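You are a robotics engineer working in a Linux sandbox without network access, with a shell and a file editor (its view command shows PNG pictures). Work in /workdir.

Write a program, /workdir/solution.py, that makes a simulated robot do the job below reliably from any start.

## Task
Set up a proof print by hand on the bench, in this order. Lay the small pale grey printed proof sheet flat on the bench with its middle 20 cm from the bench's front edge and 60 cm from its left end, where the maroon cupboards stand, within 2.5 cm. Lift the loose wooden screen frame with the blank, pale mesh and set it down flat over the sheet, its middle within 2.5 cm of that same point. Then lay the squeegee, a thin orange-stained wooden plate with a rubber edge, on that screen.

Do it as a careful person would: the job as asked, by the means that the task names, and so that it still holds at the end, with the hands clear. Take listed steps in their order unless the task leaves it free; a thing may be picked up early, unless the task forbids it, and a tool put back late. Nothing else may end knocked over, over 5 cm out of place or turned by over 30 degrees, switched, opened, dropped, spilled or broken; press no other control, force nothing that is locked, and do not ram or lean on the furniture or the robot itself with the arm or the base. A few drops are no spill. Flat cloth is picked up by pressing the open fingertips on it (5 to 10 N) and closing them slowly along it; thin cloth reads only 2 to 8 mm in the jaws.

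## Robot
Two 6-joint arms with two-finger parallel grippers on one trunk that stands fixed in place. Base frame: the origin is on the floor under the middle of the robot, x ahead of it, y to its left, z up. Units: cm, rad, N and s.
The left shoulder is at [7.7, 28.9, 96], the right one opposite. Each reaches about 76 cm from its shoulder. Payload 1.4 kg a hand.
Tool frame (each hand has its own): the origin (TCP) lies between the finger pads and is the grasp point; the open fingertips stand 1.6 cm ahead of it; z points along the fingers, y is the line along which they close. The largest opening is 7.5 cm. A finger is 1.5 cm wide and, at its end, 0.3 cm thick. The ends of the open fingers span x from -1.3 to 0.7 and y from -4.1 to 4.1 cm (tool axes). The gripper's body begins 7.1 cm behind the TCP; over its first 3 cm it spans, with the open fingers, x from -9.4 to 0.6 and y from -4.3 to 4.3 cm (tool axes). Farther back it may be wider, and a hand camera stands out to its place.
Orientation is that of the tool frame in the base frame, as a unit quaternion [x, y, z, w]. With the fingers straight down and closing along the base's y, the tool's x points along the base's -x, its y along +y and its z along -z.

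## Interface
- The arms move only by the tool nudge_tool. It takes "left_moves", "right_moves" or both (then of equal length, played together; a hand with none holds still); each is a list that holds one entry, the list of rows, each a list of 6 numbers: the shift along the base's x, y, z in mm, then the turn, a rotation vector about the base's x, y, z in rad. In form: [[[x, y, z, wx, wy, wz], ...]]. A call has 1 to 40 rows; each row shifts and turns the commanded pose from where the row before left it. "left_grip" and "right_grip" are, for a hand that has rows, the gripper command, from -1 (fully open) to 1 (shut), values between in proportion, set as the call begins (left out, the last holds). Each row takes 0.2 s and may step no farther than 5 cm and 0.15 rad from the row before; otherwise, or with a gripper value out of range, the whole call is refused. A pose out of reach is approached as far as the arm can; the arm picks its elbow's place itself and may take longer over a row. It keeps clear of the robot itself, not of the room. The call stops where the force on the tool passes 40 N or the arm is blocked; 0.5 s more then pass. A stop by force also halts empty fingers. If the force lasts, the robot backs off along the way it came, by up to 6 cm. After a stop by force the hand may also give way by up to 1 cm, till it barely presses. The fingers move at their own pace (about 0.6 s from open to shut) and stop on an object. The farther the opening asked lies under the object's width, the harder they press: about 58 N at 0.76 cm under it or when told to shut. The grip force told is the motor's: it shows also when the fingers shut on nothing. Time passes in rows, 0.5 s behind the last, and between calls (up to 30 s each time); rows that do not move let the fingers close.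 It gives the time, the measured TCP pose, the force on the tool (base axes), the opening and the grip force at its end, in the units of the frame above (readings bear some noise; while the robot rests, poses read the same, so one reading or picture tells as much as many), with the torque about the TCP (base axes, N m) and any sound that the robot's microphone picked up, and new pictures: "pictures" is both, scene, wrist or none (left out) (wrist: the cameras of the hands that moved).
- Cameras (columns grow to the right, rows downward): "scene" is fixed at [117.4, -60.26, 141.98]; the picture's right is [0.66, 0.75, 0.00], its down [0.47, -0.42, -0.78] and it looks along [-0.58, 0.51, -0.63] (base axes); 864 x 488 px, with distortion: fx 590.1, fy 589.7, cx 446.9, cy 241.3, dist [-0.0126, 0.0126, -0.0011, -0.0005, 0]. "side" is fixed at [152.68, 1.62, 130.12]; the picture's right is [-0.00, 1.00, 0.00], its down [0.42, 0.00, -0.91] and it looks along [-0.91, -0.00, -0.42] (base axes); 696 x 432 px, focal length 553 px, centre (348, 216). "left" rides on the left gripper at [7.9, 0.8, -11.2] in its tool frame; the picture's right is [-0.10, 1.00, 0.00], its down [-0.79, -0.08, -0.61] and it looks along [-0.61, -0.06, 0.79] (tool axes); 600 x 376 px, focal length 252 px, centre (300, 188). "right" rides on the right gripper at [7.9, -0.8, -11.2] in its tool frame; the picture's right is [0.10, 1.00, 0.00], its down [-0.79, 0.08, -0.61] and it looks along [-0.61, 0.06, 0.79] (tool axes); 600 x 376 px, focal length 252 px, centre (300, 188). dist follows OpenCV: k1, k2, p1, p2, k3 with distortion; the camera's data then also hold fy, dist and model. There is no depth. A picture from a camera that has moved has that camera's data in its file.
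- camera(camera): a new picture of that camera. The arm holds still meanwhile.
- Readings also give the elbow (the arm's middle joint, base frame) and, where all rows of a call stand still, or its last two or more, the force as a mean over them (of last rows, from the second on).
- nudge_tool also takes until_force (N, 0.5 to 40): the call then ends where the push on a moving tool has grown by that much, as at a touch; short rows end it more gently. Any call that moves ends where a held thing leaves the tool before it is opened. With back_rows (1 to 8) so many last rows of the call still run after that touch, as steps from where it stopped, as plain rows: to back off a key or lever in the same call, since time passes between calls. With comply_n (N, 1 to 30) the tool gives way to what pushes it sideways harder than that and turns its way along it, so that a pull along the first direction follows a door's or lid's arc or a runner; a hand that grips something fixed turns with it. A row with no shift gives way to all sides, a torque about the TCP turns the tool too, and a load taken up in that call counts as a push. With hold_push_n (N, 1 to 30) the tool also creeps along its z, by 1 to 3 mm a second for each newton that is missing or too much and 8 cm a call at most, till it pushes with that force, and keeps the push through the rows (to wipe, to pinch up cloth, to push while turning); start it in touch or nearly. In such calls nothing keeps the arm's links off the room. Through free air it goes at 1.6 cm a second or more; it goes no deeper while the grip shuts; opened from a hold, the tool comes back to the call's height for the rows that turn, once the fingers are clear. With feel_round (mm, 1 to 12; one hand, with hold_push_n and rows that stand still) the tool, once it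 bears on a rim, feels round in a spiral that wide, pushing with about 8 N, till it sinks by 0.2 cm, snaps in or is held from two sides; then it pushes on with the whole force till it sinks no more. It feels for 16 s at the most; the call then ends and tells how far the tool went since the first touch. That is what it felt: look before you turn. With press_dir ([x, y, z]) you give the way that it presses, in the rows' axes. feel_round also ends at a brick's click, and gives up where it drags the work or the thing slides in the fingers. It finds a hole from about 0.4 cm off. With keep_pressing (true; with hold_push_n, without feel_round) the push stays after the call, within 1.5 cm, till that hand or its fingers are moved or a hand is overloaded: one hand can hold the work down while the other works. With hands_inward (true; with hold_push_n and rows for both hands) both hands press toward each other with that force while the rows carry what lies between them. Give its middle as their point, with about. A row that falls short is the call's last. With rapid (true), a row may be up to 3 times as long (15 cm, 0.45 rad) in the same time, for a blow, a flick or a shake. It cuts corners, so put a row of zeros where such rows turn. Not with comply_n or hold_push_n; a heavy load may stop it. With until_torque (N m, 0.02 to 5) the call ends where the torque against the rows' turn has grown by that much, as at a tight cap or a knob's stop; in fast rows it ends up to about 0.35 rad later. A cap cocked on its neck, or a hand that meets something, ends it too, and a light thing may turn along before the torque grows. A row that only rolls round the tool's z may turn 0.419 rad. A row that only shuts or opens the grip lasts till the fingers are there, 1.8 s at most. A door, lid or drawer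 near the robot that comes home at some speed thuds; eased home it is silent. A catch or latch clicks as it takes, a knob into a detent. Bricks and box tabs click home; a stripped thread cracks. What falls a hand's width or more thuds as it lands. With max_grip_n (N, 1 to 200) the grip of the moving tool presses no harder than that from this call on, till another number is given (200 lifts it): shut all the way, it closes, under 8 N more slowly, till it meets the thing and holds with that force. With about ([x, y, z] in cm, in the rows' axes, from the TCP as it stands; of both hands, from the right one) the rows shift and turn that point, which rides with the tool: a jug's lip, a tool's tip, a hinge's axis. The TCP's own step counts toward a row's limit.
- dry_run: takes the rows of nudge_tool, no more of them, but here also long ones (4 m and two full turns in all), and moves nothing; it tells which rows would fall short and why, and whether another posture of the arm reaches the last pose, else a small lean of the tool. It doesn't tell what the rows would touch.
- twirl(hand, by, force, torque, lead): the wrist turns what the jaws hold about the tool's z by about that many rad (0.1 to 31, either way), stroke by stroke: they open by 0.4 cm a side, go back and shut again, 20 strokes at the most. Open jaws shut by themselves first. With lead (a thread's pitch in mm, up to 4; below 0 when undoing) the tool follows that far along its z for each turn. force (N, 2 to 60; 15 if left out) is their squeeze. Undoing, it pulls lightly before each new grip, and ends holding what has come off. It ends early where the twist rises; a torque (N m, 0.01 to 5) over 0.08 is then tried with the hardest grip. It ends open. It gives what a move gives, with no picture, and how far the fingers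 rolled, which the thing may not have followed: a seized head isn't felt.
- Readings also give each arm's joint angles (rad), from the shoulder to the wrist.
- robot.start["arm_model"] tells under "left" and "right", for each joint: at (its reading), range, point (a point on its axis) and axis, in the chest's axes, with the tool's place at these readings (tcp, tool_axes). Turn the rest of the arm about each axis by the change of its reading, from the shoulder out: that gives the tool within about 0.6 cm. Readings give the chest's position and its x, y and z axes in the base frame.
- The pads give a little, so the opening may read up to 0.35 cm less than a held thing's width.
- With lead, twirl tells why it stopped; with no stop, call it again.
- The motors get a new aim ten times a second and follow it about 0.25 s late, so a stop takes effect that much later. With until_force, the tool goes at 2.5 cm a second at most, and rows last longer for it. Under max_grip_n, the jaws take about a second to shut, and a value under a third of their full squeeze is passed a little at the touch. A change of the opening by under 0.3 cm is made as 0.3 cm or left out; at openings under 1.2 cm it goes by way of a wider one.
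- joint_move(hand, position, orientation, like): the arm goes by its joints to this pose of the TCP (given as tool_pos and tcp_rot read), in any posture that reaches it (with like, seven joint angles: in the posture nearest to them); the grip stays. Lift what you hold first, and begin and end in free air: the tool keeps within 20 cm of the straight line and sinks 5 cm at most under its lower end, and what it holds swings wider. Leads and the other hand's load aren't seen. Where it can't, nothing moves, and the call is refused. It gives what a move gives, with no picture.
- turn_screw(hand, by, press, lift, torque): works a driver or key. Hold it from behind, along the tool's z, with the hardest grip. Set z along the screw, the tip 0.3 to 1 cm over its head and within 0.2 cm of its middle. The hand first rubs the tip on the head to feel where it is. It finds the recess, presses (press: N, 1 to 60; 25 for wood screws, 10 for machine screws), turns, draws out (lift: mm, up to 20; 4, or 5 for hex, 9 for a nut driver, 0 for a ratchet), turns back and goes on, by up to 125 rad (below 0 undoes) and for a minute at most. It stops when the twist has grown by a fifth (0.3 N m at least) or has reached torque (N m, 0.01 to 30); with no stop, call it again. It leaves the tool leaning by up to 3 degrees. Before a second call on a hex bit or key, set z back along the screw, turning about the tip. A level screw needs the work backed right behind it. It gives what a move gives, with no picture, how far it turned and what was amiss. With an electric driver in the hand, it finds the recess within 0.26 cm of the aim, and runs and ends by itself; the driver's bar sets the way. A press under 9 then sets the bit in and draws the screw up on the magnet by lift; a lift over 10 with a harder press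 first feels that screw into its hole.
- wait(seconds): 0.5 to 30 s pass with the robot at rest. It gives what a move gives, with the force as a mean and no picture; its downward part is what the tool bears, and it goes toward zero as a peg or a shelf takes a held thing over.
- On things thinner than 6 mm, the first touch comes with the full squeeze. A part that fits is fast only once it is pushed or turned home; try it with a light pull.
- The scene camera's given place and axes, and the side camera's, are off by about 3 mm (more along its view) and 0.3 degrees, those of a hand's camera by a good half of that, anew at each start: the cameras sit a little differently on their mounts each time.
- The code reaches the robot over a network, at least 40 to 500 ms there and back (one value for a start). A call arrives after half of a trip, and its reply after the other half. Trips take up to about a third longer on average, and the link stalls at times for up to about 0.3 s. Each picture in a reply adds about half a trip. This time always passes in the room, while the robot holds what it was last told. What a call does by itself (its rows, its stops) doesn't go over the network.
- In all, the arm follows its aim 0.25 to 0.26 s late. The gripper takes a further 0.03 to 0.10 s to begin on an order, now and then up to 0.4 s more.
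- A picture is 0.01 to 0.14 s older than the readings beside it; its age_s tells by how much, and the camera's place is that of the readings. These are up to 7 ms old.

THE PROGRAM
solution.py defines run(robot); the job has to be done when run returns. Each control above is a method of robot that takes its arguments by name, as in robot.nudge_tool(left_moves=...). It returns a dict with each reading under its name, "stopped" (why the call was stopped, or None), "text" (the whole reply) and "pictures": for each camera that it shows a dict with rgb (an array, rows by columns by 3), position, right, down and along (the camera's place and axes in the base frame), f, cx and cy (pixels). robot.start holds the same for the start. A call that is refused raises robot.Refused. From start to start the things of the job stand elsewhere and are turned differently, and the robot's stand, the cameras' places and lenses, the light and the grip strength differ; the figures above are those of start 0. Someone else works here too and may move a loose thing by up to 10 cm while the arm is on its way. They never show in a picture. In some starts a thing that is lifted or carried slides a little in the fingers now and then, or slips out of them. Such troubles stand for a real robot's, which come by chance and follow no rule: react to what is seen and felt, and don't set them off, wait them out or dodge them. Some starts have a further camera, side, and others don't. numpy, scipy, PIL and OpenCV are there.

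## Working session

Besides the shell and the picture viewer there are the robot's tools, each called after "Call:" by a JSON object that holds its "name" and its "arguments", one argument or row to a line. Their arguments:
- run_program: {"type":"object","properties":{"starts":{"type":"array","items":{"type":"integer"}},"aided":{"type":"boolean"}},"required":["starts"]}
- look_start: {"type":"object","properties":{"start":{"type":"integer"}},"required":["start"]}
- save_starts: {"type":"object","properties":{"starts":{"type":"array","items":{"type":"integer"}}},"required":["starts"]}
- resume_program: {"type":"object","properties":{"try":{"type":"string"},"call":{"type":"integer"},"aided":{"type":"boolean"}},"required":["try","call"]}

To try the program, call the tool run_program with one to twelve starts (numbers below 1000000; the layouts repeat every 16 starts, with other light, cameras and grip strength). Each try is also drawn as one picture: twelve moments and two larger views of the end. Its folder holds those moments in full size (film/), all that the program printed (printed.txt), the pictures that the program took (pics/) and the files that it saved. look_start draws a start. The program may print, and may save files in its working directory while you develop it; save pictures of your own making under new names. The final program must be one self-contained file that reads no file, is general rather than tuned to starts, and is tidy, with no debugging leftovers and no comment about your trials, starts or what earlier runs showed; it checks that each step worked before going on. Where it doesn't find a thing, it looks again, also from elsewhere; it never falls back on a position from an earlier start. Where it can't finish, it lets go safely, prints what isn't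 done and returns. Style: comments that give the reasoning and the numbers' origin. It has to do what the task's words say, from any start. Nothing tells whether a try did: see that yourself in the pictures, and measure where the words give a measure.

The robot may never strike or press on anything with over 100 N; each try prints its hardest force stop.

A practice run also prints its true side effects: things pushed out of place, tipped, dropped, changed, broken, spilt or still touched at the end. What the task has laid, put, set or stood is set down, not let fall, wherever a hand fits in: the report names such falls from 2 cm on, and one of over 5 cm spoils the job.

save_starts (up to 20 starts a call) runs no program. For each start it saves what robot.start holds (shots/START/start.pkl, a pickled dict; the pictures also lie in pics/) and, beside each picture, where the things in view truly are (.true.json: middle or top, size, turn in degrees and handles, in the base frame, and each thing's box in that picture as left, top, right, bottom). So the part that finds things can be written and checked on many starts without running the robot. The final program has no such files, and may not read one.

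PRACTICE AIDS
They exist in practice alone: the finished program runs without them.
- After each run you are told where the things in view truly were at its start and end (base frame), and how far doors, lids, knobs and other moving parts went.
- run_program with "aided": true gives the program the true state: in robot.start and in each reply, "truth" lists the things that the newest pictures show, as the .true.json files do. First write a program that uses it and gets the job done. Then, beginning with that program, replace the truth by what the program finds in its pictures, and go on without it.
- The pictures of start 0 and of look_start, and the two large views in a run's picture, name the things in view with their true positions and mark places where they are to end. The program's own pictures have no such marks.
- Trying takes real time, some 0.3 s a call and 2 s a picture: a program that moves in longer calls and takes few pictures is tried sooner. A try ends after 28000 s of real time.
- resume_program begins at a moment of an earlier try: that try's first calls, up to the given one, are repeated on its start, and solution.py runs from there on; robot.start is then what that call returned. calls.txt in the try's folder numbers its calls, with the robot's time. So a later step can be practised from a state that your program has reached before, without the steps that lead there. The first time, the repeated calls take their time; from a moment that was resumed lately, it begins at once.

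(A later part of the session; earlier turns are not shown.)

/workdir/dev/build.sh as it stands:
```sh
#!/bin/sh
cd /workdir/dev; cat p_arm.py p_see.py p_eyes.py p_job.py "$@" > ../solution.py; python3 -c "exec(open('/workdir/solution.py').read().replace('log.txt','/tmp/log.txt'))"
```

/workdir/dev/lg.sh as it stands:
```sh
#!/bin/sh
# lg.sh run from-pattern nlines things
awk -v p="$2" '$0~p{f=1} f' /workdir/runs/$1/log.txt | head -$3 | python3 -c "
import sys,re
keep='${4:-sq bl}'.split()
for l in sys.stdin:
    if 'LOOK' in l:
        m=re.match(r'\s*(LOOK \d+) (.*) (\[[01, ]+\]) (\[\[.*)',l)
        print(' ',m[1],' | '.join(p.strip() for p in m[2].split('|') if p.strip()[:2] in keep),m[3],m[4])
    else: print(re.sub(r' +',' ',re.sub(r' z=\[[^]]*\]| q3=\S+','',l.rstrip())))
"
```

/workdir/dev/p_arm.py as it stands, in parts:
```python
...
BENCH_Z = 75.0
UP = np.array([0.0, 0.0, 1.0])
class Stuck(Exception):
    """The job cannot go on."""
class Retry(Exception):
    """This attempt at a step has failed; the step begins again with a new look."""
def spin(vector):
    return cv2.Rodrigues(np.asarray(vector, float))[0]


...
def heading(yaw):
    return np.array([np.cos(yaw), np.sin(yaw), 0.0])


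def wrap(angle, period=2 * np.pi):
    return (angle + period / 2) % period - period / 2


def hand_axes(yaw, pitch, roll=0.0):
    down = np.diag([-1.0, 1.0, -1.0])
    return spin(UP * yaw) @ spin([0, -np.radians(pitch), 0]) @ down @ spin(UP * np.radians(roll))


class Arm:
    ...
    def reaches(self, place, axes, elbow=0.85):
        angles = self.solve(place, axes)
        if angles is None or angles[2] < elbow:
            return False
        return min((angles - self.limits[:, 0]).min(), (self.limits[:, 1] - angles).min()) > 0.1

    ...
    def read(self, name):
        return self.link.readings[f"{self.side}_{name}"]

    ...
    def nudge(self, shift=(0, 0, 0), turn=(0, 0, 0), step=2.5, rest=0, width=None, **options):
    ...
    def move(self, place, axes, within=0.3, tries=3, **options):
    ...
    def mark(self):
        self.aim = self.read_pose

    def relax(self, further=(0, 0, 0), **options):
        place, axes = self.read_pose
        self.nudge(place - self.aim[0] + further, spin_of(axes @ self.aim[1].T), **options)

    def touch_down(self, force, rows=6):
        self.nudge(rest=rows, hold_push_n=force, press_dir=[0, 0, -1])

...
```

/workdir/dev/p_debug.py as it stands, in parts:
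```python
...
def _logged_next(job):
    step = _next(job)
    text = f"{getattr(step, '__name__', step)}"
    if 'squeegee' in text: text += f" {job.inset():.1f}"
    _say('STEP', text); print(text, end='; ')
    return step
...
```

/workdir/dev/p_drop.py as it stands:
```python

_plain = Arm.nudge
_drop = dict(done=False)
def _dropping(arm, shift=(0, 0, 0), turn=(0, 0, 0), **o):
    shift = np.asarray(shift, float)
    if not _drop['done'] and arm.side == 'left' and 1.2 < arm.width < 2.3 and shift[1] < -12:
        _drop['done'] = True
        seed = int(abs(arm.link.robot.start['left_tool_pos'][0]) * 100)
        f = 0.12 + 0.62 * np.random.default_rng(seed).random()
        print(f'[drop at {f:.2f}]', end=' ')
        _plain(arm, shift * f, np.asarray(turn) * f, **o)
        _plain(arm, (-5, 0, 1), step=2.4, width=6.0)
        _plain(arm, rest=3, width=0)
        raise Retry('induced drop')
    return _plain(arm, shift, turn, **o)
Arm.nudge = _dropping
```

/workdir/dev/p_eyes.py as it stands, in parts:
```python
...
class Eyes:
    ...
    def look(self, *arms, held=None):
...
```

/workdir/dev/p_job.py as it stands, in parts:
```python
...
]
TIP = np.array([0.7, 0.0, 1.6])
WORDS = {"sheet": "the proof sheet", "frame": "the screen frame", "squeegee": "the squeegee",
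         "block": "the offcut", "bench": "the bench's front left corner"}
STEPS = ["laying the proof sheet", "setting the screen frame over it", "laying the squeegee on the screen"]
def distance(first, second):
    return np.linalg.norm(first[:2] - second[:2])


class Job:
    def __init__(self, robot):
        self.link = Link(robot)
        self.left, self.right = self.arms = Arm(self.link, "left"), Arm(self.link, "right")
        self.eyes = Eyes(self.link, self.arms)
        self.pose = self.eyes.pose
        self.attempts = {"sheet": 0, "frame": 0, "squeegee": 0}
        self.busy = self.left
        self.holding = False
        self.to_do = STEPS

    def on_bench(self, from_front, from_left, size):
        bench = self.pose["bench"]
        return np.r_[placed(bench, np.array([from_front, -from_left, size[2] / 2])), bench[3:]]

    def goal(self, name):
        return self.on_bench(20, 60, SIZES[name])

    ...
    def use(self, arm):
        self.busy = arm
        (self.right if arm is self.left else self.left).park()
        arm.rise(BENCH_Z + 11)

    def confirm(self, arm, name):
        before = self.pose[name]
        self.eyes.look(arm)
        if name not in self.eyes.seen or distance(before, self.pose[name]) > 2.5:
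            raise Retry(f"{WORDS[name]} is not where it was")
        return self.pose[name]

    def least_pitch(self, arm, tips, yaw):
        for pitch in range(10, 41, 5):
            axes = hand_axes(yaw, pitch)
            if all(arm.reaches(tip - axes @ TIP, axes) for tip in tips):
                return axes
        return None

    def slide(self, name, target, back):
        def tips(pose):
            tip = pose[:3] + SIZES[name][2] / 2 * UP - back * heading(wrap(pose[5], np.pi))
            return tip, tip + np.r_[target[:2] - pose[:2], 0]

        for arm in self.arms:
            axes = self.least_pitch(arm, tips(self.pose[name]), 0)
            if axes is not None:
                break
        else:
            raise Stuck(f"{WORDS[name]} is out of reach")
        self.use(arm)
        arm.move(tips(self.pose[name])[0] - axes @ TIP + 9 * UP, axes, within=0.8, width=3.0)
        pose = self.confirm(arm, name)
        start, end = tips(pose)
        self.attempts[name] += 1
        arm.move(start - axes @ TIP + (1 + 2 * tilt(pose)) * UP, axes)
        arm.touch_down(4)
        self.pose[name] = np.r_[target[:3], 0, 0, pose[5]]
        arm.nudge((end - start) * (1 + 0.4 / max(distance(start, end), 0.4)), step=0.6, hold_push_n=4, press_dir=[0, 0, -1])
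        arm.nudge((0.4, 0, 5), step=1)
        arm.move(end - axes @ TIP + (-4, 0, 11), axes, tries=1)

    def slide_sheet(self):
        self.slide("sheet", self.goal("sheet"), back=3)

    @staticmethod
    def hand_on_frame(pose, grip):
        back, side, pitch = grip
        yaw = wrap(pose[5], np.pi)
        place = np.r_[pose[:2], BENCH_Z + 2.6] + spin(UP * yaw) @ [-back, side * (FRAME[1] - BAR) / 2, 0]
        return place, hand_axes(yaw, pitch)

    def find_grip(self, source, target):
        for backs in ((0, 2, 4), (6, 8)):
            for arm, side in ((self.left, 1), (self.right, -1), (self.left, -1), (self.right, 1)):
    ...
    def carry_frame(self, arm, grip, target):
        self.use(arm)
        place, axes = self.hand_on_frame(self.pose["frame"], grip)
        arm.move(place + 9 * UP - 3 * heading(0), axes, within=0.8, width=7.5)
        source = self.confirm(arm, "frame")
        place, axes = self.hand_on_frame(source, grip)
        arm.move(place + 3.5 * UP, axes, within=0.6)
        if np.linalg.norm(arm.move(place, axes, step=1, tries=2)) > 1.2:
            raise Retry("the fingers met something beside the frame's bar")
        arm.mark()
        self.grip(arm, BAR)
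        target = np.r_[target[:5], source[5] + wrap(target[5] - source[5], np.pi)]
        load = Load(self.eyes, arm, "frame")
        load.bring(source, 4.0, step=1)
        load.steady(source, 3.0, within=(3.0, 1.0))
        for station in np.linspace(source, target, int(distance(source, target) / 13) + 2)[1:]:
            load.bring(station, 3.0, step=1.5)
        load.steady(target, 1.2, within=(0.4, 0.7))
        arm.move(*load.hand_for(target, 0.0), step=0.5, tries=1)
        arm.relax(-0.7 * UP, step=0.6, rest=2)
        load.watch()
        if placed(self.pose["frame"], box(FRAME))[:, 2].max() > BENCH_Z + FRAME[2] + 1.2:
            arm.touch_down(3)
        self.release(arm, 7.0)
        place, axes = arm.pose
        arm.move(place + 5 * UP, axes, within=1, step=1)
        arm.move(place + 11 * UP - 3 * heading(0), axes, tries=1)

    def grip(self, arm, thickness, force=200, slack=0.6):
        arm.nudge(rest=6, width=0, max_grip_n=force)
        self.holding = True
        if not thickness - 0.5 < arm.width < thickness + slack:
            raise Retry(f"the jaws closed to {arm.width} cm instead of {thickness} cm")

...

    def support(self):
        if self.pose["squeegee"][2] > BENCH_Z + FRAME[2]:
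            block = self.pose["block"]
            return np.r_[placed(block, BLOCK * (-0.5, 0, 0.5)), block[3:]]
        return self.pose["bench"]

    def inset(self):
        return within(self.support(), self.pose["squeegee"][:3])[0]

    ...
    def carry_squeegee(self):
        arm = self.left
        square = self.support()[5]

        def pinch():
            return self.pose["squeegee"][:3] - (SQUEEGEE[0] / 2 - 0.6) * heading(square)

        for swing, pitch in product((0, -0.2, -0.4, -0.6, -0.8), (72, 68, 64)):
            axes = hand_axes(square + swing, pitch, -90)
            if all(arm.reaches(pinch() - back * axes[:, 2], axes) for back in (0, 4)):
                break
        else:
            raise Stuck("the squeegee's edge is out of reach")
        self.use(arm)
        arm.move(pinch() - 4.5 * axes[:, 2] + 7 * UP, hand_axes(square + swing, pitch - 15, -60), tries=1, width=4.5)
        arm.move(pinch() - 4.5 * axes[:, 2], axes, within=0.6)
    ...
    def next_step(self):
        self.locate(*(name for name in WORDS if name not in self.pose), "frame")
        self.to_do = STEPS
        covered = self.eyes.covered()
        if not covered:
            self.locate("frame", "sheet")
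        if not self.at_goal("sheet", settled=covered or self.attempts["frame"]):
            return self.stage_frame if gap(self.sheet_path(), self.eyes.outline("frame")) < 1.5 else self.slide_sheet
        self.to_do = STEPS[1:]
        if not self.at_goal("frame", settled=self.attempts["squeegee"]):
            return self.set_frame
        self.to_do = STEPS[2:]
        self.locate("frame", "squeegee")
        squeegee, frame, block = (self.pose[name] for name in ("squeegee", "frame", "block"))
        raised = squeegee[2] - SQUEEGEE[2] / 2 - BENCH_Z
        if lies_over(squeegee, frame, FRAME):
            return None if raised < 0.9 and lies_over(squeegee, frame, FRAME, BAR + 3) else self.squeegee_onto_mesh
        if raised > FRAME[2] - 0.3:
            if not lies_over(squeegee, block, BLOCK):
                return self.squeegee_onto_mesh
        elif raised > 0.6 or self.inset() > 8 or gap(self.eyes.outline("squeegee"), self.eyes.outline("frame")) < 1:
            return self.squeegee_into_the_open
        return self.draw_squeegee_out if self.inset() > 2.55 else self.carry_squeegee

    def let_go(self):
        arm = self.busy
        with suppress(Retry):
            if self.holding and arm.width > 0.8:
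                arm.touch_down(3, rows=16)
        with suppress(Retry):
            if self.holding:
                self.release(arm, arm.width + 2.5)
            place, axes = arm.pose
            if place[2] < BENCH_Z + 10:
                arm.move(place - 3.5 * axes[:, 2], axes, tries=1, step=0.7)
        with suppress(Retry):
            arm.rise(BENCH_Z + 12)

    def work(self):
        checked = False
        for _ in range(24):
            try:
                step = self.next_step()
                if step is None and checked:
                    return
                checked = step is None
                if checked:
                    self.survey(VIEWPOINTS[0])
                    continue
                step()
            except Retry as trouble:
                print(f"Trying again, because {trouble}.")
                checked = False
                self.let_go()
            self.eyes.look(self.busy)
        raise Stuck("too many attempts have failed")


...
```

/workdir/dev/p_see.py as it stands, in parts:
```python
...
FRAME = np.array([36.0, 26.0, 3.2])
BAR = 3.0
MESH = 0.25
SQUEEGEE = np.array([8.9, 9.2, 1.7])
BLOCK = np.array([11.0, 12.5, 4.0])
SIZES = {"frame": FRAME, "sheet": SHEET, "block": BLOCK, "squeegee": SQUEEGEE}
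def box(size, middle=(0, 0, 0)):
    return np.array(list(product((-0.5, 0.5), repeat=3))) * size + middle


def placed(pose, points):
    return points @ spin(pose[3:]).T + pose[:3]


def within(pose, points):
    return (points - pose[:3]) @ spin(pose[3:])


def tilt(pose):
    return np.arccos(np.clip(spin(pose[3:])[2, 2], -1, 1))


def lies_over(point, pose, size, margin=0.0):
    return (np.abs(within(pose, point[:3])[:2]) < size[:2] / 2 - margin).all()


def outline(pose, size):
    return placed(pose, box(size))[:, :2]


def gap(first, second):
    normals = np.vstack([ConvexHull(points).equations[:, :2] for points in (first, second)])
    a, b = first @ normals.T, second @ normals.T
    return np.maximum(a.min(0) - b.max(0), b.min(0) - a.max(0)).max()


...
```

```bash
cd /workdir/dev && python3 - <<'EOF'
s=open('p_job.py').read()
old=s[s.index("    def confirm("):s.index("    @staticmethod\n    def hand_on_frame")]
new='''    def confirm(self, arm, name):
        before = self.pose[name]
        self.eyes.look(arm)
        now = self.pose[name]
        if name not in self.eyes.seen or np.linalg.norm(now[:3] - before[:3]) > 2.5 or abs(tilt(now) - tilt(before)) > 0.2:
            raise Retry(f"{WORDS[name]} is not where it was")
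        return now

    def hover(self, name, stroke, width):
        for arm, pitch in product(self.arms, range(10, 41, 5)):
            axes = hand_axes(0, pitch)
            if all(arm.reaches(tip - axes @ TIP, axes) for tip in stroke()):
                break
        else:
            raise Stuck(f"{WORDS[name]} is out of reach")
        self.use(arm)
        for height in (9, 3.5):
            arm.move(stroke()[0] - axes @ TIP + height * UP, axes, within=0.8, width=width)
            self.confirm(arm, name)
        self.attempts[name] += 1
        return arm, axes, *(tip - axes @ TIP for tip in stroke())

    def slide(self, name, target, ahead):
        def stroke():
            pose = self.pose[name]
            tip = pose[:3] + (ahead, 0, SIZES[name][2] / 2)
            return tip, tip + np.r_[target()[:2] - pose[:2], 0]

        arm, axes, start, end = self.hover(name, stroke, width=3.0)
        arm.move(start + (1 + 2 * tilt(self.pose[name])) * UP, axes)
        arm.touch_down(4)
        self.pose[name] = np.r_[target()[:3], 0, 0, self.pose[name][5]]
        arm.nudge(end - start + 0.4 * toward(start, end), step=0.6, hold_push_n=4, press_dir=[0, 0, -1])
        arm.nudge((0.4, 0, 5), step=1)
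        arm.move(end + (-4, 0, 11), axes, tries=1)

    def slide_sheet(self):
        self.slide("sheet", lambda: self.goal("sheet"), ahead=-3)

'''
s=s.replace(old,new)
s=s.replace('''class Job:''','''def toward(first, second):
    return np.r_[second[:2] - first[:2], 0] / max(distance(first, second), 1e-6)


class Job:''')
old=s[s.index("    def support(self)"):s.index("        for swing, pitch in product")]
new='''    def floor_along(self, start, end):
        lane = np.vstack([box(1.6, start), box(1.6, end)])
        tops = [BENCH_Z + SIZES[name][2] for name in ("block", "frame") if gap(lane[:, :2], self.eyes.outline(name)) < 0]
        return max(tops, default=BENCH_Z if within(self.pose["bench"], lane)[:, 0].max() > 0 else 0)

    def pinch(self):
        pose, yaw = self.pose["squeegee"], self.pose["bench"][5]
        normal = spin(pose[3:])[:, 2]
        for aside in (0, 1.5, -1.5):
            offset = spin(UP * yaw) @ (0.6 - SQUEEGEE[0] / 2, aside, 0)
            point = pose[:3] + offset - UP * (normal @ offset) / normal[2]
            if point[2] - self.floor_along(point + 0.45 * heading(yaw), point - 8 * heading(yaw)) > 3.3:
                return point
        return None

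    def squeegee_edge_place(self):
        pose, frame, block, bench = (self.pose[name] for name in ("squeegee", "frame", "block", "bench"))
        if lies_over(pose, frame, FRAME):
            return np.r_[frame[:2], BENCH_Z + MESH + SQUEEGEE[2] / 2]
        x, y, z = within(block, pose[:3])
        if z > BLOCK[2] / 2 and lies_over(pose, block, BLOCK):
            return placed(block, np.array([2.1 - BLOCK[0] / 2, np.clip(y, -2.5, 2.5), (BLOCK[2] + SQUEEGEE[2]) / 2]))
        if x > BLOCK[0] / 2 and abs(y) < 11:
            return placed(block, np.array([x, 13, (SQUEEGEE[2] - BLOCK[2]) / 2]))
        return self.on_bench(2.1, min(-within(bench, pose[:3])[1], 60 - FRAME[1] / 2 - 8), SQUEEGEE)

    def drag_squeegee(self):
        self.slide("squeegee", self.squeegee_edge_place, ahead=1)

    def push_squeegee(self):
        pose, target = self.pose["squeegee"], self.pose["frame"]
        if not lies_over(pose, target, FRAME):
            x, y, _ = within(self.pose["bench"], pose[:3])
            target = self.on_bench(max(x - 7, 5), -y, SQUEEGEE)

        def stroke():
            pose = self.pose["squeegee"]
            way = toward(pose, target)
            rim = ((pose[:3] - placed(pose, box(SQUEEGEE))) @ way).max()
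            start, end = pose[:3] - (rim + 1.8) * way, target[:3] - SQUEEGEE[0] / 2 * way
            start[2] = end[2] = max(self.floor_along(start, end) + 0.7, pose[2] - 1)
            return start, end

        arm, axes, start, end = self.hover("squeegee", stroke, width=1.2)
        if arm.move(start, axes, step=0.7)[2] < -0.7:
            raise Retry("the fingertips did not get down behind the squeegee")
        arm.move(end, axes, step=0.5, tries=1)
        arm.nudge(5 * UP - toward(start, end), step=1)
        arm.move(end + (-4, 0, 11), axes, tries=1)

    def carry_squeegee(self):
        arm, square = self.left, self.pose["bench"][5]

        def pinch():
            point = self.pinch()
            if point is None:
                raise Retry("there is no room for a finger under the squeegee")
            return point

'''
s=s.replace(old,new)
old=s[s.index("        squeegee, frame, block = (self.pose"):s.index("    def let_go")]
new='''        squeegee, frame = self.pose["squeegee"], self.pose["frame"]
        flat, low = tilt(squeegee) < 0.08, squeegee[2] < BENCH_Z + SQUEEGEE[2]
        corners = placed(squeegee, box(SQUEEGEE))
        if flat and low and all(lies_over(point, frame, FRAME, BAR - 0.6) for point in corners):
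            return None
        if self.pinch() is not None:
            return self.carry_squeegee
        if flat and (low or lies_over(squeegee, self.pose["block"], BLOCK)) or self.step == self.push_squeegee:
            return self.drag_squeegee
        return self.push_squeegee

'''
s=s.replace(old,new)
s=s.replace("        self.to_do = STEPS\n\n    def on_bench","        self.step, self.to_do = None, STEPS\n\n    def on_bench")
s=s.replace("                step = self.next_step()\n","                step = self.step = self.next_step()\n")
open('p_job.py','w').write(s)
s=open('p_debug.py').read()
s=s.replace('''{job.inset():.1f}''','''{within(job.pose['block'], job.pose['squeegee'][:3])[0] + 5.5:.1f}''')
open('p_debug.py','w').write(s)
EOF
./build.sh p_debug.py p_drop.py
```

```text
(no output)
```

Call:
{"name": "run_program", "arguments": {
  "starts": [3,5,7,8,10,15],
  "aided": true
}}

```text
start 3: the program ran to its end; ended at 357 s after 409 calls; force stops 0; side effects: none; picture: runs/013_start3/film.png
truly, at the start (base frame, cm): proof sheet middle [50.0, 26.0, 75.1], its own corners [[42.5, 29.5, 75.0], [43.6, 20.8, 75.0], [57.5, 22.5, 75.0], [56.4, 31.2, 75.0]], 100% lying open; front bench strip top [52.5, 12.0, 75.0], turned -90.0 degrees; blank spare screen middle [55.8, -25.1, 76.6], turned 0.0 degrees; stained squeegee middle [55.9, 40.0, 79.8], turned -90.0 degrees
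truly, at the end (base frame, cm): proof sheet middle [60.7, 16.3, 75.0], its own corners [[53.3, 19.8, 75.0], [54.3, 11.1, 75.0], [68.2, 12.7, 75.0], [67.2, 21.5, 75.0]], 100% lying open; front bench strip top [52.5, 12.0, 75.0], turned -90.0 degrees; blank spare screen middle [59.6, 16.2, 76.6], turned 0.0 degrees; stained squeegee middle [55.0, 39.8, 79.8], turned -91.0 degrees; wooden offcut middle [58.0, 41.0, 77.0], turned -90.0 degrees; left bench drawer middle [57.5, 23.5, 59.6], slid to 0.0 (shut 0.0, open 32.0)
truly, parts that move: left bench drawer slides from 0 (shut) to 320 (open) mm: 0 at the start, 0 to 0 on the way, 0 at the end; press lamp switch turns from -12 (shut) to 12 (open) degrees: -12 at the start, -12 to -12 on the way, -12 at the end
slide_sheet; set_frame; set_frame; drag_squeegee 3.4; drag_squeegee 3.0; drag_squeegee 2.9; drag_squeegee 2.8; drag_squeegee 2.8; drag_squeegee 2.8; drag_squeegee 2.7; drag_squeegee 2.8; drag_squeegee 2.8; drag_squeegee 2.8; drag_squeegee 2.7; drag_squeegee 2.8; drag_squeegee 2.8; drag_squeegee 2.7; drag_squeegee 2.8; drag_squeegee 2.8; drag_squeegee 2.7; drag_squeegee 2.8; drag_squeegee 2.7; drag_squeegee 2.7; drag_squeegee 2.7; Stopped, because too many attempts have failed. Not done: laying the squeegee on the screen.

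start 5: the program ran to its end; ended at 384 s after 398 calls; force stops 0; side effects: none; picture: runs/013_start5/film.png
truly, at the start (base frame, cm): proof sheet middle [50.0, 21.0, 75.1], its own corners [[42.5, 24.5, 75.0], [43.6, 15.8, 75.0], [57.5, 17.5, 75.0], [56.4, 26.2, 75.0]], 100% lying open; front bench strip top [52.5, 7.0, 75.0], turned -90.0 degrees; blank spare screen middle [55.6, -26.2, 76.6], turned 0.0 degrees; stained squeegee middle [55.9, 35.0, 79.8], turned -90.0 degrees; wooden offcut middle [58.0, 36.0, 77.0], turned -90.0 degrees; left bench drawer middle [57.5, 18.5, 59.6], slid to 0.0 (shut 0.0, open 32.0)
truly, at the end (base frame, cm): proof sheet middle [60.1, 11.7, 75.0], its own corners [[52.6, 15.2, 75.0], [53.7, 6.5, 75.0], [67.6, 8.1, 75.0], [66.5, 16.9, 75.0]], 100% lying open; front bench strip top [52.5, 7.0, 75.0], turned -90.0 degrees; blank spare screen middle [59.7, 11.4, 76.6], turned 0.0 degrees; stained squeegee middle [55.2, 35.0, 79.8], turned -92.0 degrees; wooden offcut middle [58.0, 36.0, 77.0], turned -90.0 degrees; left bench drawer middle [57.5, 18.5, 59.6], slid to 0.0 (shut 0.0, open 32.0)
truly, parts that move: left bench drawer slides from 0 (shut) to 320 (open) mm: 0 at the start, 0 to 0 on the way, 0 at the end; press lamp switch turns from -12 (shut) to 12 (open) degrees: -12 at the start, -12 to -12 on the way, -12 at the end
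slide_sheet; set_frame; set_frame; Trying again, because the left arm was stopped: stopped in row 1 (left hand): the held thing left the tool; the commanded pose is now the measured one.
set_frame; drag_squeegee 3.4; drag_squeegee 3.3; drag_squeegee 3.2; drag_squeegee 3.0; drag_squeegee 2.9; drag_squeegee 2.9; drag_squeegee 2.9; drag_squeegee 2.9; drag_squeegee 2.9; drag_squeegee 2.9; drag_squeegee 2.9; drag_squeegee 2.9; drag_squeegee 2.9; drag_squeegee 2.8; drag_squeegee 2.9; drag_squeegee 2.8; drag_squeegee 2.9; drag_squeegee 2.9; drag_squeegee 2.8; drag_squeegee 2.8; Stopped, because too many attempts have failed. Not done: laying the squeegee on the screen.

start 7: the program ran to its end; ended at 310 s after 368 calls; force stops 0; side effects: none; picture: runs/013_start7/film.png
truly, at the start (base frame, cm): proof sheet middle [45.0, 26.0, 75.1], its own corners [[37.5, 29.5, 75.0], [38.6, 20.8, 75.0], [52.5, 22.5, 75.0], [51.4, 31.2, 75.0]], 100% lying open; front bench strip top [47.5, 12.0, 75.0], turned -90.0 degrees; blank spare screen middle [47.9, -16.9, 76.6], turned 0.0 degrees; stained squeegee middle [50.9, 40.0, 79.8], turned -90.0 degrees; wooden offcut middle [53.0, 41.0, 77.0], turned -90.0 degrees; left bench drawer middle [52.5, 23.5, 59.6], slid to 0.0 (shut 0.0, open 32.0); rubber band middle [58.2, -47.5, 75.2]
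truly, at the end (base frame, cm): proof sheet middle [55.0, 16.4, 75.0], its own corners [[47.4, 19.8, 75.0], [48.7, 11.1, 75.0], [62.6, 13.1, 75.0], [61.3, 21.8, 75.0]], 100% lying open; front bench strip top [47.5, 12.0, 75.0], turned -90.0 degrees; blank spare screen middle [54.8, 16.5, 76.6], turned 0.0 degrees; stained squeegee middle [50.2, 39.9, 79.8], turned -93.0 degrees; wooden offcut middle [53.0, 41.0, 77.0], turned -90.0 degrees; left bench drawer middle [52.5, 23.5, 59.6], slid to 0.0 (shut 0.0, open 32.0); rubber band middle [58.2, -47.5, 75.2]; rubber band middle [55.0, -56.9, 75.2]; rubber band middle [59.9, -50.1, 75.1]; rubber band middle [56.1, -57.9, 75.2]
truly, parts that move: left bench drawer slides from 0 (shut) to 320 (open) mm: 0 at the start, 0 to 0 on the way, 0 at the end
slide_sheet; set_frame; drag_squeegee 3.4; drag_squeegee 3.0; drag_squeegee 3.0; drag_squeegee 3.0; drag_squeegee 3.0; drag_squeegee 3.0; drag_squeegee 3.0; drag_squeegee 3.0; drag_squeegee 3.0; drag_squeegee 3.0; drag_squeegee 3.0; drag_squeegee 3.0; drag_squeegee 3.0; drag_squeegee 3.0; drag_squeegee 2.9; drag_squeegee 2.9; drag_squeegee 2.9; drag_squeegee 3.0; drag_squeegee 2.9; drag_squeegee 2.9; drag_squeegee 2.9; drag_squeegee 3.0; Stopped, because too many attempts have failed. Not done: laying the squeegee on the screen.

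start 8: the program ran to its end; ended at 468 s after 400 calls; force stops 0; side effects: none; picture: runs/013_start8/film.png
truly, at the start (base frame, cm): proof sheet middle [50.0, 26.0, 75.1], its own corners [[42.5, 29.5, 75.0], [43.6, 20.8, 75.0], [57.5, 22.5, 75.0], [56.4, 31.2, 75.0]], 100% lying open; front bench strip top [52.5, 12.0, 75.0], turned -90.0 degrees; blank spare screen middle [58.7, -24.2, 76.6], turned 0.0 degrees; stained squeegee middle [55.9, 40.0, 79.8], turned -90.0 degrees; wooden offcut middle [58.0, 41.0, 77.0], turned -90.0 degrees; left bench drawer middle [57.5, 23.5, 59.6], slid to 0.0 (shut 0.0, open 32.0); rubber band middle [63.2, -47.4, 75.2]
truly, at the end (base frame, cm): proof sheet middle [59.3, 16.9, 75.0], its own corners [[51.8, 20.4, 75.0], [53.0, 11.7, 75.0], [66.9, 13.5, 75.0], [65.7, 22.2, 75.0]], 100% lying open; front bench strip top [52.5, 12.0, 75.0], turned -90.0 degrees; blank spare screen middle [59.8, 16.4, 76.6], turned 0.0 degrees; stained squeegee middle [64.0, 15.0, 76.1], turned -88.0 degrees; wooden offcut middle [58.3, 41.2, 77.0], turned -90.0 degrees
truly, parts that move: left bench drawer slides from 0 (shut) to 320 (open) mm: 0 at the start, 0 to 0 on the way, 0 at the end; press lamp switch turns from -12 (shut) to 12 (open) degrees: -12 at the start, -12 to -12 on the way, -12 at the end
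slide_sheet; slide_sheet; set_frame; set_frame; drag_squeegee 3.2; drag_squeegee 3.2; drag_squeegee 2.9; drag_squeegee 2.8; drag_squeegee 2.8; drag_squeegee 2.8; drag_squeegee 2.8; drag_squeegee 2.8; drag_squeegee 2.8; drag_squeegee 2.8; drag_squeegee 2.8; drag_squeegee 2.7; drag_squeegee 2.7; drag_squeegee 2.7; drag_squeegee 2.7; drag_squeegee 2.7; carry_squeegee 2.5; [drop at 0.27] Trying again, because induced drop.
carry_squeegee 4.1; None; None;

start 10: the program ran to its end; ended at 387 s after 377 calls; force stops 0; side effects: none; picture: runs/013_start10/film.png
truly, at the start (base frame, cm): proof sheet middle [45.0, 26.0, 75.1], its own corners [[37.5, 29.5, 75.0], [38.6, 20.8, 75.0], [52.5, 22.5, 75.0], [51.4, 31.2, 75.0]], 100% lying open; front bench strip top [47.5, 12.0, 75.0], turned -90.0 degrees; blank spare screen middle [54.0, -25.0, 76.6], turned 0.0 degrees; stained squeegee middle [50.9, 40.0, 79.8], turned -90.0 degrees; rubber band middle [58.2, -47.5, 75.2]; wooden offcut middle [53.0, 41.0, 77.0], turned -90.0 degrees; rubber band middle [59.9, -50.1, 75.1]
truly, at the end (base frame, cm): proof sheet middle [55.1, 16.3, 75.0], its own corners [[47.6, 19.8, 75.0], [48.8, 11.1, 75.0], [62.6, 12.9, 75.0], [61.5, 21.6, 75.0]], 100% lying open; front bench strip top [47.5, 12.0, 75.0], turned -90.0 degrees; blank spare screen middle [54.4, 15.7, 76.6], turned 0.0 degrees; stained squeegee middle [50.3, 39.9, 79.8], turned -92.0 degrees; wooden offcut middle [53.0, 41.0, 77.0], turned -90.0 degrees; left bench drawer middle [52.5, 23.5, 59.6], slid to 0.0 (shut 0.0, open 32.0); rubber band middle [58.2, -47.5, 75.2]; rubber band middle [55.0, -56.9, 75.2]; rubber band middle [59.9, -50.1, 75.1]
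truly, parts that move: left bench drawer slides from 0 (shut) to 320 (open) mm: 0 at the start, 0 to 0 on the way, 0 at the end; press lamp switch turns from -12 (shut) to 12 (open) degrees: -12 at the start, -12 to -12 on the way, -12 at the end
slide_sheet; set_frame; drag_squeegee 3.5; drag_squeegee 3.3; drag_squeegee 3.0; drag_squeegee 3.0; drag_squeegee 3.0; drag_squeegee 3.0; drag_squeegee 3.0; drag_squeegee 3.0; drag_squeegee 3.0; drag_squeegee 3.0; drag_squeegee 3.0; drag_squeegee 2.9; drag_squeegee 3.0; drag_squeegee 3.0; drag_squeegee 3.0; drag_squeegee 3.0; drag_squeegee 3.0; drag_squeegee 3.0; drag_squeegee 3.0; drag_squeegee 2.9; drag_squeegee 2.9; drag_squeegee 2.9; Stopped, because too many attempts have failed. Not done: laying the squeegee on the screen.

start 15: the program ran to its end; ended at 258 s after 260 calls; force stops 0; side effects: none; picture: runs/013_start15/film.png
truly, at the start (base frame, cm): proof sheet middle [50.0, 21.0, 75.1], its own corners [[42.5, 24.5, 75.0], [43.6, 15.8, 75.0], [57.5, 17.5, 75.0], [56.4, 26.2, 75.0]], 100% lying open; front bench strip top [52.5, 7.0, 75.0], turned -90.0 degrees; blank spare screen middle [62.0, -26.1, 76.6], turned 0.0 degrees; stained squeegee middle [55.9, 35.0, 79.8], turned -90.0 degrees; wooden offcut middle [58.0, 36.0, 77.0], turned -90.0 degrees
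truly, at the end (base frame, cm): proof sheet middle [60.7, 11.5, 75.0], its own corners [[53.2, 14.9, 75.0], [54.3, 6.2, 75.0], [68.2, 8.0, 75.0], [67.0, 16.7, 75.0]], 100% lying open; front bench strip top [52.5, 7.0, 75.0], turned -90.0 degrees; blank spare screen middle [59.6, 11.2, 76.6], turned 1.0 degrees; stained squeegee middle [62.4, 10.0, 76.1], turned -93.0 degrees; wooden offcut middle [58.0, 36.0, 77.0], turned -90.0 degrees
truly, parts that move: left bench drawer slides from 0 (shut) to 320 (open) mm: 0 at the start, 0 to 0 on the way, 0 at the end
slide_sheet; set_frame; drag_squeegee 3.5; drag_squeegee 5.8; drag_squeegee 4.4; drag_squeegee 3.2; drag_squeegee 3.1; drag_squeegee 3.1; drag_squeegee 2.7; drag_squeegee 2.7; drag_squeegee 2.6; drag_squeegee 2.6; carry_squeegee 2.6; [drop at 0.37] Trying again, because induced drop.
carry_squeegee 4.1; None; None;
```

```bash
cd /workdir/runs; ../dev/lg.sh 013_start15 'STEP drag' 60 sq | sed -e 's/ e\[[^]]*\]//g' | grep -E 'STEP|push|d=\[ ?0.4 0. 5|LOOK' | cut -c1-125
```

```text
STEP drag_squeegee 3.5
  LOOK 14 sq+0.96 [56.1 35.3 79.8]0 [1, 1] [[-0.2, 0.4, -0.8, -2.3, 3.8, 2.6]]
  LOOK 15 sq+0.62 [56.9 35.4 79.8]0 [1, 1] [[-0.2, 0.3, -0.7, -2.3, 3.5, 2.8]]
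 77.9 l d=[0. 0. 0.] a=0.0 -> p=[57.92 35.38 82.27] aim-p=[ 0.1 -0. 4.5] F=[10.4, 1.5, 3.5] w=3.06 push
 79.5 l d=[-2.6 -0. 0. ] a=0.0 -> p=[57.54 35.47 82.32] aim-p=[-2.1 -0.1 4.4] F=[8.9, 0.6, 2.8] w=3.06 push
 81.2 l d=[0.4 0. 5. ] a=0.0 -> p=[55.69 35.31 85.14] aim-p=[0.1 0. 6.6] F=[-0.7, 0.5, -1.0] w=3.06
  LOOK 16 sq+0.96 [58.5 35.3 79.8]-2 [1, 1] [[0.1, 0.0, -0.7, -2.2, 3.6, 2.5]]
STEP drag_squeegee 5.8
  LOOK 17 sq+0.96 [58.5 35.3 79.8]-2 [1, 1] [[-0.3, 0.2, -1.0, -2.4, 3.8, 2.5]]
  LOOK 18 sq+0.95 [58.6 35.3 79.8]-2 [1, 1] [[-0.1, 0.3, -0.8, -2.4, 3.7, 2.5]]
 91.5 l d=[0. 0. 0.] a=0.0 -> p=[59.95 35.22 82.56] aim-p=[-0.2 0.1 8.1] F=[3.9, 0.9, 1.8] w=3.06 push
 93.7 l d=[-4.3 0. 0. ] a=0.0 -> p=[58.42 35.32 82.29] aim-p=[-2.9 0. 8.4] F=[6.7, 0.1, 4.4] w=3.06 push
 95.4 l d=[0.4 0. 5. ] a=0.0 -> p=[55.8 35.13 84.1 ] aim-p=[ 0.1 0.2 11.5] F=[-1.6, -1.1, -2.8] w=3.06
  LOOK 19 sq+0.98 [57.  35.2 79.8]-5 [1, 1] [[0.1, 0.0, -0.8, -2.5, 3.7, 2.3]]
STEP drag_squeegee 4.4
  LOOK 20 sq+0.97 [57.  35.2 79.8]-5 [1, 1] [[0.1, 0.1, -0.9, -2.4, 3.7, 2.4]]
  LOOK 21 sq+0.94 [57.1 35.2 79.8]-5 [1, 1] [[0.0, 0.1, -0.8, -2.4, 3.7, 2.3]]
 104.0 l d=[0. 0. 0.] a=0.0 -> p=[58.34 35.22 82.19] aim-p=[-0.4 -0. 11.6] F=[-1.7, 0.2, 2.6] w=3.06 push
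 105.5 l d=[-2.7 0. 0. ] a=0.0 -> p=[58.05 35.3 82.26] aim-p=[-2.9 -0.1 11.5] F=[6.3, 0.8, 5.2] w=3.04 push
 107.3 l d=[0.4 0. 5. ] a=0.0 -> p=[55.44 35.13 83.84] aim-p=[ 0.1 0.1 15. ] F=[-3.4, -0.3, -3.0] w=3.06
  LOOK 22 sq+0.96 [55.9 35.1 79.8]-7 [1, 1] [[0.2, -0.0, -0.8, -2.5, 3.7, 2.3]]
STEP drag_squeegee 3.2
  LOOK 23 sq+0.98 [55.9 35.1 79.8]-7 [1, 1] [[-0.1, 0.1, -0.8, -2.4, 3.7, 2.5]]
  LOOK 24 sq+0.98 [55.9 35.1 79.8]-7 [1, 1] [[-0.0, 0.3, -0.6, -2.3, 3.6, 2.6]]
 115.7 l d=[0. 0. 0.] a=0.0 -> p=[57.54 35.19 82.22] aim-p=[-0.5 -0.1 14.8] F=[1.6, 1.6, 4.1] w=3.06 push
 116.9 l d=[-1.5 0. 0. ] a=0.0 -> p=[57.41 35.23 82.26] aim-p=[-1.9 -0.1 14.7] F=[7.1, 0.9, 5.0] w=3.04 push
 118.7 l d=[0.4 0. 5. ] a=0.0 -> p=[56.02 35.1 85.29] aim-p=[-0.1 0. 16.7] F=[-6.0, -0.7, -0.8] w=3.06
  LOOK 25 sq+0.97 [55.9 35.1 79.8]-7 [1, 1] [[0.1, 0.1, -0.7, -2.2, 3.6, 2.6]]
STEP drag_squeegee 3.1
  LOOK 26 sq+0.98 [55.9 35.1 79.8]-7 [1, 1] [[-0.2, 0.2, -0.8, -2.2, 3.8, 2.6]]
  LOOK 27 sq+0.98 [55.9 35.1 79.8]-7 [1, 1] [[-0.0, 0.1, -0.7, -2.2, 3.6, 2.4]]
```

```bash
cd /workdir/dev && python3 - <<'EOF'
s=open('p_job.py').read()
old=s[s.index("    def confirm("):s.index("    def hover(")]
new='''    def confirm(self, arm, name):
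        expected = self.pose[name]
        for _ in range(3):
            before = self.pose[name]
            self.eyes.look(arm)
            now = self.pose[name]
            if name in self.eyes.seen and distance(before, now) < 0.6:
                if np.linalg.norm(now[:3] - expected[:3]) < 2.5 and abs(tilt(now) - tilt(expected)) < 0.2:
                    return now
                break
        raise Retry(f"{WORDS[name]} is not where it was")

'''
s=s.replace(old,new)
old=s[s.index("    def slide(self"):s.index("    @staticmethod\n    def hand_on_frame")]
new='''    def slide_sheet(self):
        goal = self.goal("sheet")

        def stroke():
            sheet = self.pose["sheet"]
            back = 3 * heading(wrap(sheet[5], np.pi))
            return sheet[:3] - back, goal[:3] - back + 0.4 * toward(sheet, goal)

        arm, axes, start, end = self.hover("sheet", stroke, width=3.0)
        arm.move(start + UP, axes)
        arm.touch_down(4)
        self.pose["sheet"] = np.r_[goal[:3], self.pose["sheet"][3:]]
        arm.nudge(end - start, step=0.6, hold_push_n=4, press_dir=[0, 0, -1])
        arm.nudge((0.4, 0, 5), step=1)
        arm.move(end + (-4, 0, 11), axes, tries=1)

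'''
s=s.replace(old,new)
old=s[s.index("    def floor_along"):s.index("    def pinch(self)")]
new='''    def floor_along(self, start, end, width=1.6):
        lane = np.vstack([box((1.6, width, 0), point) for point in (start, end)])
        tops = [BENCH_Z + SIZES[name][2] for name in ("block", "frame") if gap(lane[:, :2], self.eyes.outline(name)) < 0]
        return max(tops, default=BENCH_Z if within(self.pose["bench"], lane)[:, 0].max() > 0 else 0)

'''
s=s.replace(old,new)
old=s[s.index("    def squeegee_edge_place"):s.index("    def carry_squeegee")]
new='''    def push_target(self):
        pose, frame, block, bench = (self.pose[name] for name in ("squeegee", "frame", "block", "bench"))
        if lies_over(pose, frame, FRAME):
            return frame[:3]
        x, y, z = within(block, pose[:3])
        if z > BLOCK[2] / 2 and lies_over(pose, block, BLOCK):
            return placed(block, np.array([max(x - 2.4, 1.9 - BLOCK[0] / 2), y, z]))
        if x > BLOCK[0] / 2 and abs(y) < 11:
            return placed(block, np.array([x, 13, z]))
        x, y, z = within(bench, pose[:3])
        return placed(bench, np.array([1.9 if x < 7.5 and tilt(pose) < LEVEL else max(x - 7, 5), y, z]))

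    def push_squeegee(self):
        pose = self.pose["squeegee"]
        width = 4.0 if tilt(pose) < LEVEL and abs(toward(pose, self.push_target())[0]) > 0.95 else 1.2

        def stroke():
            pose, target = self.pose["squeegee"], self.push_target()
            way = toward(pose, target)
            contact = max(back for back, side in product(np.arange(0, 8, 0.1), (-0.5, 0.5))
                          if lies_over(pose[:3] - back * way + (0, side * width, 0), pose, SQUEEGEE))
            start, end = pose[:3] - (contact + 1.8) * way, target - (contact + 0.3) * way
            floor = self.floor_along(start, end, width + 1)
            over_edge = self.floor_along(start - 2 * way, start - 2 * way) < floor
            start[2] = end[2] = max(floor + (0.9 if over_edge else 0.5), pose[2] - 1)
            return start, end

        arm, axes, start, end = self.hover("squeegee", stroke, width)
        arm.mark()
        if arm.move(start, axes, step=0.7)[2] < -0.7:
            arm.relax()
            raise Retry("the fingertips did not get down behind the squeegee")
        self.pose["squeegee"] = np.r_[self.push_target()[:2], self.pose["squeegee"][2:]]
        arm.move(end, axes, step=0.3 + distance(start, end) / 30)
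        arm.relax(0.5 * UP - 0.7 * toward(start, end), step=0.5)
        arm.nudge(5 * UP, step=1)
        arm.move(np.r_[max(end[0] - 10, 35), end[1], BENCH_Z + 16], axes, tries=1)

'''
s=s.replace(old,new)
s=s.replace("tilt(squeegee) < 0.08, squeegee","tilt(squeegee) < LEVEL, squeegee")
old=s[s.index("        if self.pinch() is not None:\n            return self.carry"):s.index("    def let_go")]
s=s.replace(old,'''        return self.push_squeegee if self.pinch() is None else self.carry_squeegee

''')
s=s.replace("        self.step, self.to_do = None, STEPS\n","        self.to_do = STEPS\n").replace("step = self.step = self.next_step()","step = self.next_step()")
s=s.replace("TIP = np","LEVEL = 0.08\nTIP = np",1)
s=s.replace('''        self.grip(arm, BAR)
''','''        self.grip(arm, BAR)
        source = self.confirm(arm, "frame")
''')
open('p_job.py','w').write(s)
EOF
./build.sh p_debug.py p_drop.py
```

```text
(no output)
```

Call:
{"name": "run_program", "arguments": {
  "starts": [3,5,7,10,13,15],
  "aided": true
}}

```text
start 3: the program ran to its end; ended at 233 s after 228 calls; force stops 0; side effects: none; picture: runs/014_start3/film.png
truly, at the start (base frame, cm): proof sheet middle [50.0, 26.0, 75.1], its own corners [[42.5, 29.5, 75.0], [43.6, 20.8, 75.0], [57.5, 22.5, 75.0], [56.4, 31.2, 75.0]], 100% lying open; front bench strip top [52.5, 12.0, 75.0], turned -90.0 degrees; blank spare screen middle [55.8, -25.1, 76.6], turned 0.0 degrees; stained squeegee middle [55.9, 40.0, 79.8], turned -90.0 degrees
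truly, at the end (base frame, cm): proof sheet middle [60.8, 16.5, 75.0], its own corners [[53.3, 20.1, 75.0], [54.3, 11.3, 75.0], [68.2, 12.9, 75.0], [67.2, 21.7, 75.0]], 100% lying open; front bench strip top [52.5, 12.0, 75.0], turned -90.0 degrees; blank spare screen middle [59.9, 16.2, 76.6], turned 0.0 degrees; stained squeegee middle [58.3, 21.4, 76.1], turned -91.0 degrees; wooden offcut middle [58.0, 41.0, 77.0], turned -90.0 degrees
truly, parts that move: left bench drawer slides from 0 (shut) to 320 (open) mm: 0 at the start, 0 to 0 on the way, 0 at the end; press lamp switch turns from -12 (shut) to 12 (open) degrees: -12 at the start, -12 to -12 on the way, -12 at the end
slide_sheet; set_frame; set_frame; Trying again, because the left arm was stopped: stopped in row 5 (left hand): the held thing left the tool; the commanded pose is now the measured one.
set_frame; Trying again, because the left arm was stopped: stopped in row 5 (left hand): the held thing left the tool; the commanded pose is now the measured one.
set_frame; push_squeegee 3.4; Trying again, because the squeegee is not where it was.
push_squeegee 6.0; push_squeegee 3.6; carry_squeegee 1.7; [drop at 0.64] Trying again, because induced drop.
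push_squeegee 5.6; None; None;

start 5: the program ran to its end; ended at 217 s after 181 calls; force stops 0; side effects: none; picture: runs/014_start5/film.png
truly, at the start (base frame, cm): proof sheet middle [50.0, 21.0, 75.1], its own corners [[42.5, 24.5, 75.0], [43.6, 15.8, 75.0], [57.5, 17.5, 75.0], [56.4, 26.2, 75.0]], 100% lying open; front bench strip top [52.5, 7.0, 75.0], turned -90.0 degrees; blank spare screen middle [55.6, -26.2, 76.6], turned 0.0 degrees; stained squeegee middle [55.9, 35.0, 79.8], turned -90.0 degrees; wooden offcut middle [58.0, 36.0, 77.0], turned -90.0 degrees; left bench drawer middle [57.5, 18.5, 59.6], slid to 0.0 (shut 0.0, open 32.0)
truly, at the end (base frame, cm): proof sheet middle [60.2, 11.9, 75.0], its own corners [[52.8, 15.4, 75.0], [53.8, 6.7, 75.0], [67.7, 8.3, 75.0], [66.7, 17.0, 75.0]], 100% lying open; front bench strip top [52.5, 7.0, 75.0], turned -90.0 degrees; blank spare screen middle [59.7, 11.3, 76.6], turned 0.0 degrees; stained squeegee middle [63.0, 10.0, 76.1], turned -85.0 degrees; wooden offcut middle [58.0, 36.0, 77.0], turned -90.0 degrees
truly, parts that move: left bench drawer slides from 0 (shut) to 320 (open) mm: 0 at the start, 0 to 0 on the way, 0 at the end; press lamp switch turns from -12 (shut) to 12 (open) degrees: -12 at the start, -12 to -12 on the way, -12 at the end
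slide_sheet; set_frame; Trying again, because the right arm was stopped: stopped in row 6 (right hand): the held thing left the tool; the commanded pose is now the measured one.
set_frame; set_frame; push_squeegee 3.4; carry_squeegee 1.6; [drop at 0.25] Trying again, because induced drop.
carry_squeegee 1.9; None; None;

start 7: the program ran to its end; ended at 141 s after 118 calls; force stops 0; side effects: none; picture: runs/014_start7/film.png
truly, at the start (base frame, cm): proof sheet middle [45.0, 26.0, 75.1], its own corners [[37.5, 29.5, 75.0], [38.6, 20.8, 75.0], [52.5, 22.5, 75.0], [51.4, 31.2, 75.0]], 100% lying open; front bench strip top [47.5, 12.0, 75.0], turned -90.0 degrees; blank spare screen middle [47.9, -16.9, 76.6], turned 0.0 degrees; stained squeegee middle [50.9, 40.0, 79.8], turned -90.0 degrees; wooden offcut middle [53.0, 41.0, 77.0], turned -90.0 degrees; left bench drawer middle [52.5, 23.5, 59.6], slid to 0.0 (shut 0.0, open 32.0); rubber band middle [58.2, -47.5, 75.2]
truly, at the end (base frame, cm): proof sheet middle [54.9, 16.5, 75.0], its own corners [[47.3, 19.7, 75.0], [48.7, 11.0, 75.0], [62.5, 13.3, 75.0], [61.1, 22.0, 75.0]], 100% lying open; front bench strip top [47.5, 12.0, 75.0], turned -90.0 degrees; blank spare screen middle [54.6, 16.5, 76.6], turned 0.0 degrees; stained squeegee middle [57.9, 14.9, 76.1], turned -87.0 degrees; wooden offcut middle [52.9, 41.0, 77.0], turned -91.0 degrees
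truly, parts that move: left bench drawer slides from 0 (shut) to 320 (open) mm: 0 at the start, 0 to 0 on the way, 0 at the end
slide_sheet; set_frame; push_squeegee 3.4; carry_squeegee 1.5; [drop at 0.33] Trying again, because induced drop.
carry_squeegee 2.9; None; None;

start 10: the program ran to its end; ended at 196 s after 150 calls; force stops 0; side effects: none; picture: runs/014_start10/film.png
truly, at the start (base frame, cm): proof sheet middle [45.0, 26.0, 75.1], its own corners [[37.5, 29.5, 75.0], [38.6, 20.8, 75.0], [52.5, 22.5, 75.0], [51.4, 31.2, 75.0]], 100% lying open; front bench strip top [47.5, 12.0, 75.0], turned -90.0 degrees; blank spare screen middle [54.0, -25.0, 76.6], turned 0.0 degrees; stained squeegee middle [50.9, 40.0, 79.8], turned -90.0 degrees; rubber band middle [58.2, -47.5, 75.2]; wooden offcut middle [53.0, 41.0, 77.0], turned -90.0 degrees; rubber band middle [59.9, -50.1, 75.1]
truly, at the end (base frame, cm): proof sheet middle [55.2, 16.3, 75.0], its own corners [[47.7, 19.8, 75.0], [48.8, 11.0, 75.0], [62.7, 12.8, 75.0], [61.6, 21.6, 75.0]], 100% lying open; front bench strip top [47.5, 12.0, 75.0], turned -90.0 degrees; blank spare screen middle [55.0, 15.8, 76.6], turned 0.0 degrees; stained squeegee middle [58.0, 13.7, 76.1], turned -91.0 degrees; wooden offcut middle [52.6, 40.9, 77.0], turned -90.0 degrees
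truly, parts that move: left bench drawer slides from 0 (shut) to 320 (open) mm: 0 at the start, 0 to 0 on the way, 0 at the end; press lamp switch turns from -12 (shut) to 12 (open) degrees: -12 at the start, -12 to -12 on the way, -12 at the end
slide_sheet; set_frame; push_squeegee 3.5; Trying again, because the squeegee is not where it was.
push_squeegee 6.1; push_squeegee 3.4; carry_squeegee 1.3; [drop at 0.18] Trying again, because induced drop.
carry_squeegee 1.4; None; None;

start 13: the program ran to its end; ended at 153 s after 124 calls; force stops 0; side effects: none; picture: runs/014_start13/film.png
truly, at the start (base frame, cm): proof sheet middle [45.0, 31.0, 75.1], its own corners [[37.5, 34.5, 75.0], [38.6, 25.8, 75.0], [52.5, 27.5, 75.0], [51.4, 36.2, 75.0]], 100% lying open; front bench strip top [47.5, 17.0, 75.0], turned -90.0 degrees; blank spare screen middle [59.9, -1.5, 76.6], turned 0.0 degrees; stained squeegee middle [50.9, 45.0, 79.8], turned -90.0 degrees; wooden offcut middle [53.0, 46.0, 77.0], turned -90.0 degrees; left bench drawer middle [52.5, 28.5, 59.6], slid to 0.0 (shut 0.0, open 32.0)
truly, at the end (base frame, cm): proof sheet middle [55.3, 21.2, 75.0], its own corners [[47.8, 24.6, 75.0], [48.9, 15.9, 75.0], [62.8, 17.8, 75.0], [61.6, 26.5, 75.0]], 100% lying open; front bench strip top [47.5, 17.0, 75.0], turned -90.0 degrees; blank spare screen middle [55.2, 20.7, 76.6], turned 1.0 degrees; stained squeegee middle [60.2, 20.7, 76.1], turned -79.0 degrees; wooden offcut middle [53.2, 46.5, 77.0], turned -92.0 degrees
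truly, parts that move: left bench drawer slides from 0 (shut) to 320 (open) mm: 0 at the start, 0 to 0 on the way, 0 at the end
slide_sheet; set_frame; push_squeegee 3.4; carry_squeegee 1.7; [drop at 0.19] Trying again, because induced drop.
carry_squeegee 0.6; None; None;

start 15: the program ran to its end; ended at 167 s after 143 calls; force stops 0; side effects: none; picture: runs/014_start15/film.png
truly, at the start (base frame, cm): proof sheet middle [50.0, 21.0, 75.1], its own corners [[42.5, 24.5, 75.0], [43.6, 15.8, 75.0], [57.5, 17.5, 75.0], [56.4, 26.2, 75.0]], 100% lying open; front bench strip top [52.5, 7.0, 75.0], turned -90.0 degrees; blank spare screen middle [62.0, -26.1, 76.6], turned 0.0 degrees; stained squeegee middle [55.9, 35.0, 79.8], turned -90.0 degrees; wooden offcut middle [58.0, 36.0, 77.0], turned -90.0 degrees
truly, at the end (base frame, cm): proof sheet middle [60.6, 11.5, 75.0], its own corners [[53.2, 15.1, 75.0], [54.1, 6.4, 75.0], [68.0, 7.9, 75.0], [67.1, 16.6, 75.0]], 100% lying open; front bench strip top [52.5, 7.0, 75.0], turned -90.0 degrees; blank spare screen middle [59.5, 11.0, 76.6], turned 1.0 degrees; stained squeegee middle [62.3, 9.7, 76.1], turned -85.0 degrees; wooden offcut middle [57.9, 36.0, 77.0], turned -90.0 degrees
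truly, parts that move: left bench drawer slides from 0 (shut) to 320 (open) mm: 0 at the start, 0 to 0 on the way, 0 at the end; press lamp switch turns from -12 (shut) to 12 (open) degrees: -12 at the start, -12 to -12 on the way, -12 at the end
slide_sheet; set_frame; Trying again, because the right arm was stopped: stopped in row 4 (right hand): the held thing left the tool; the commanded pose is now the measured one.
set_frame; push_squeegee 3.5; carry_squeegee 1.2; [drop at 0.37] Trying again, because induced drop.
carry_squeegee 3.5; None; None;
```

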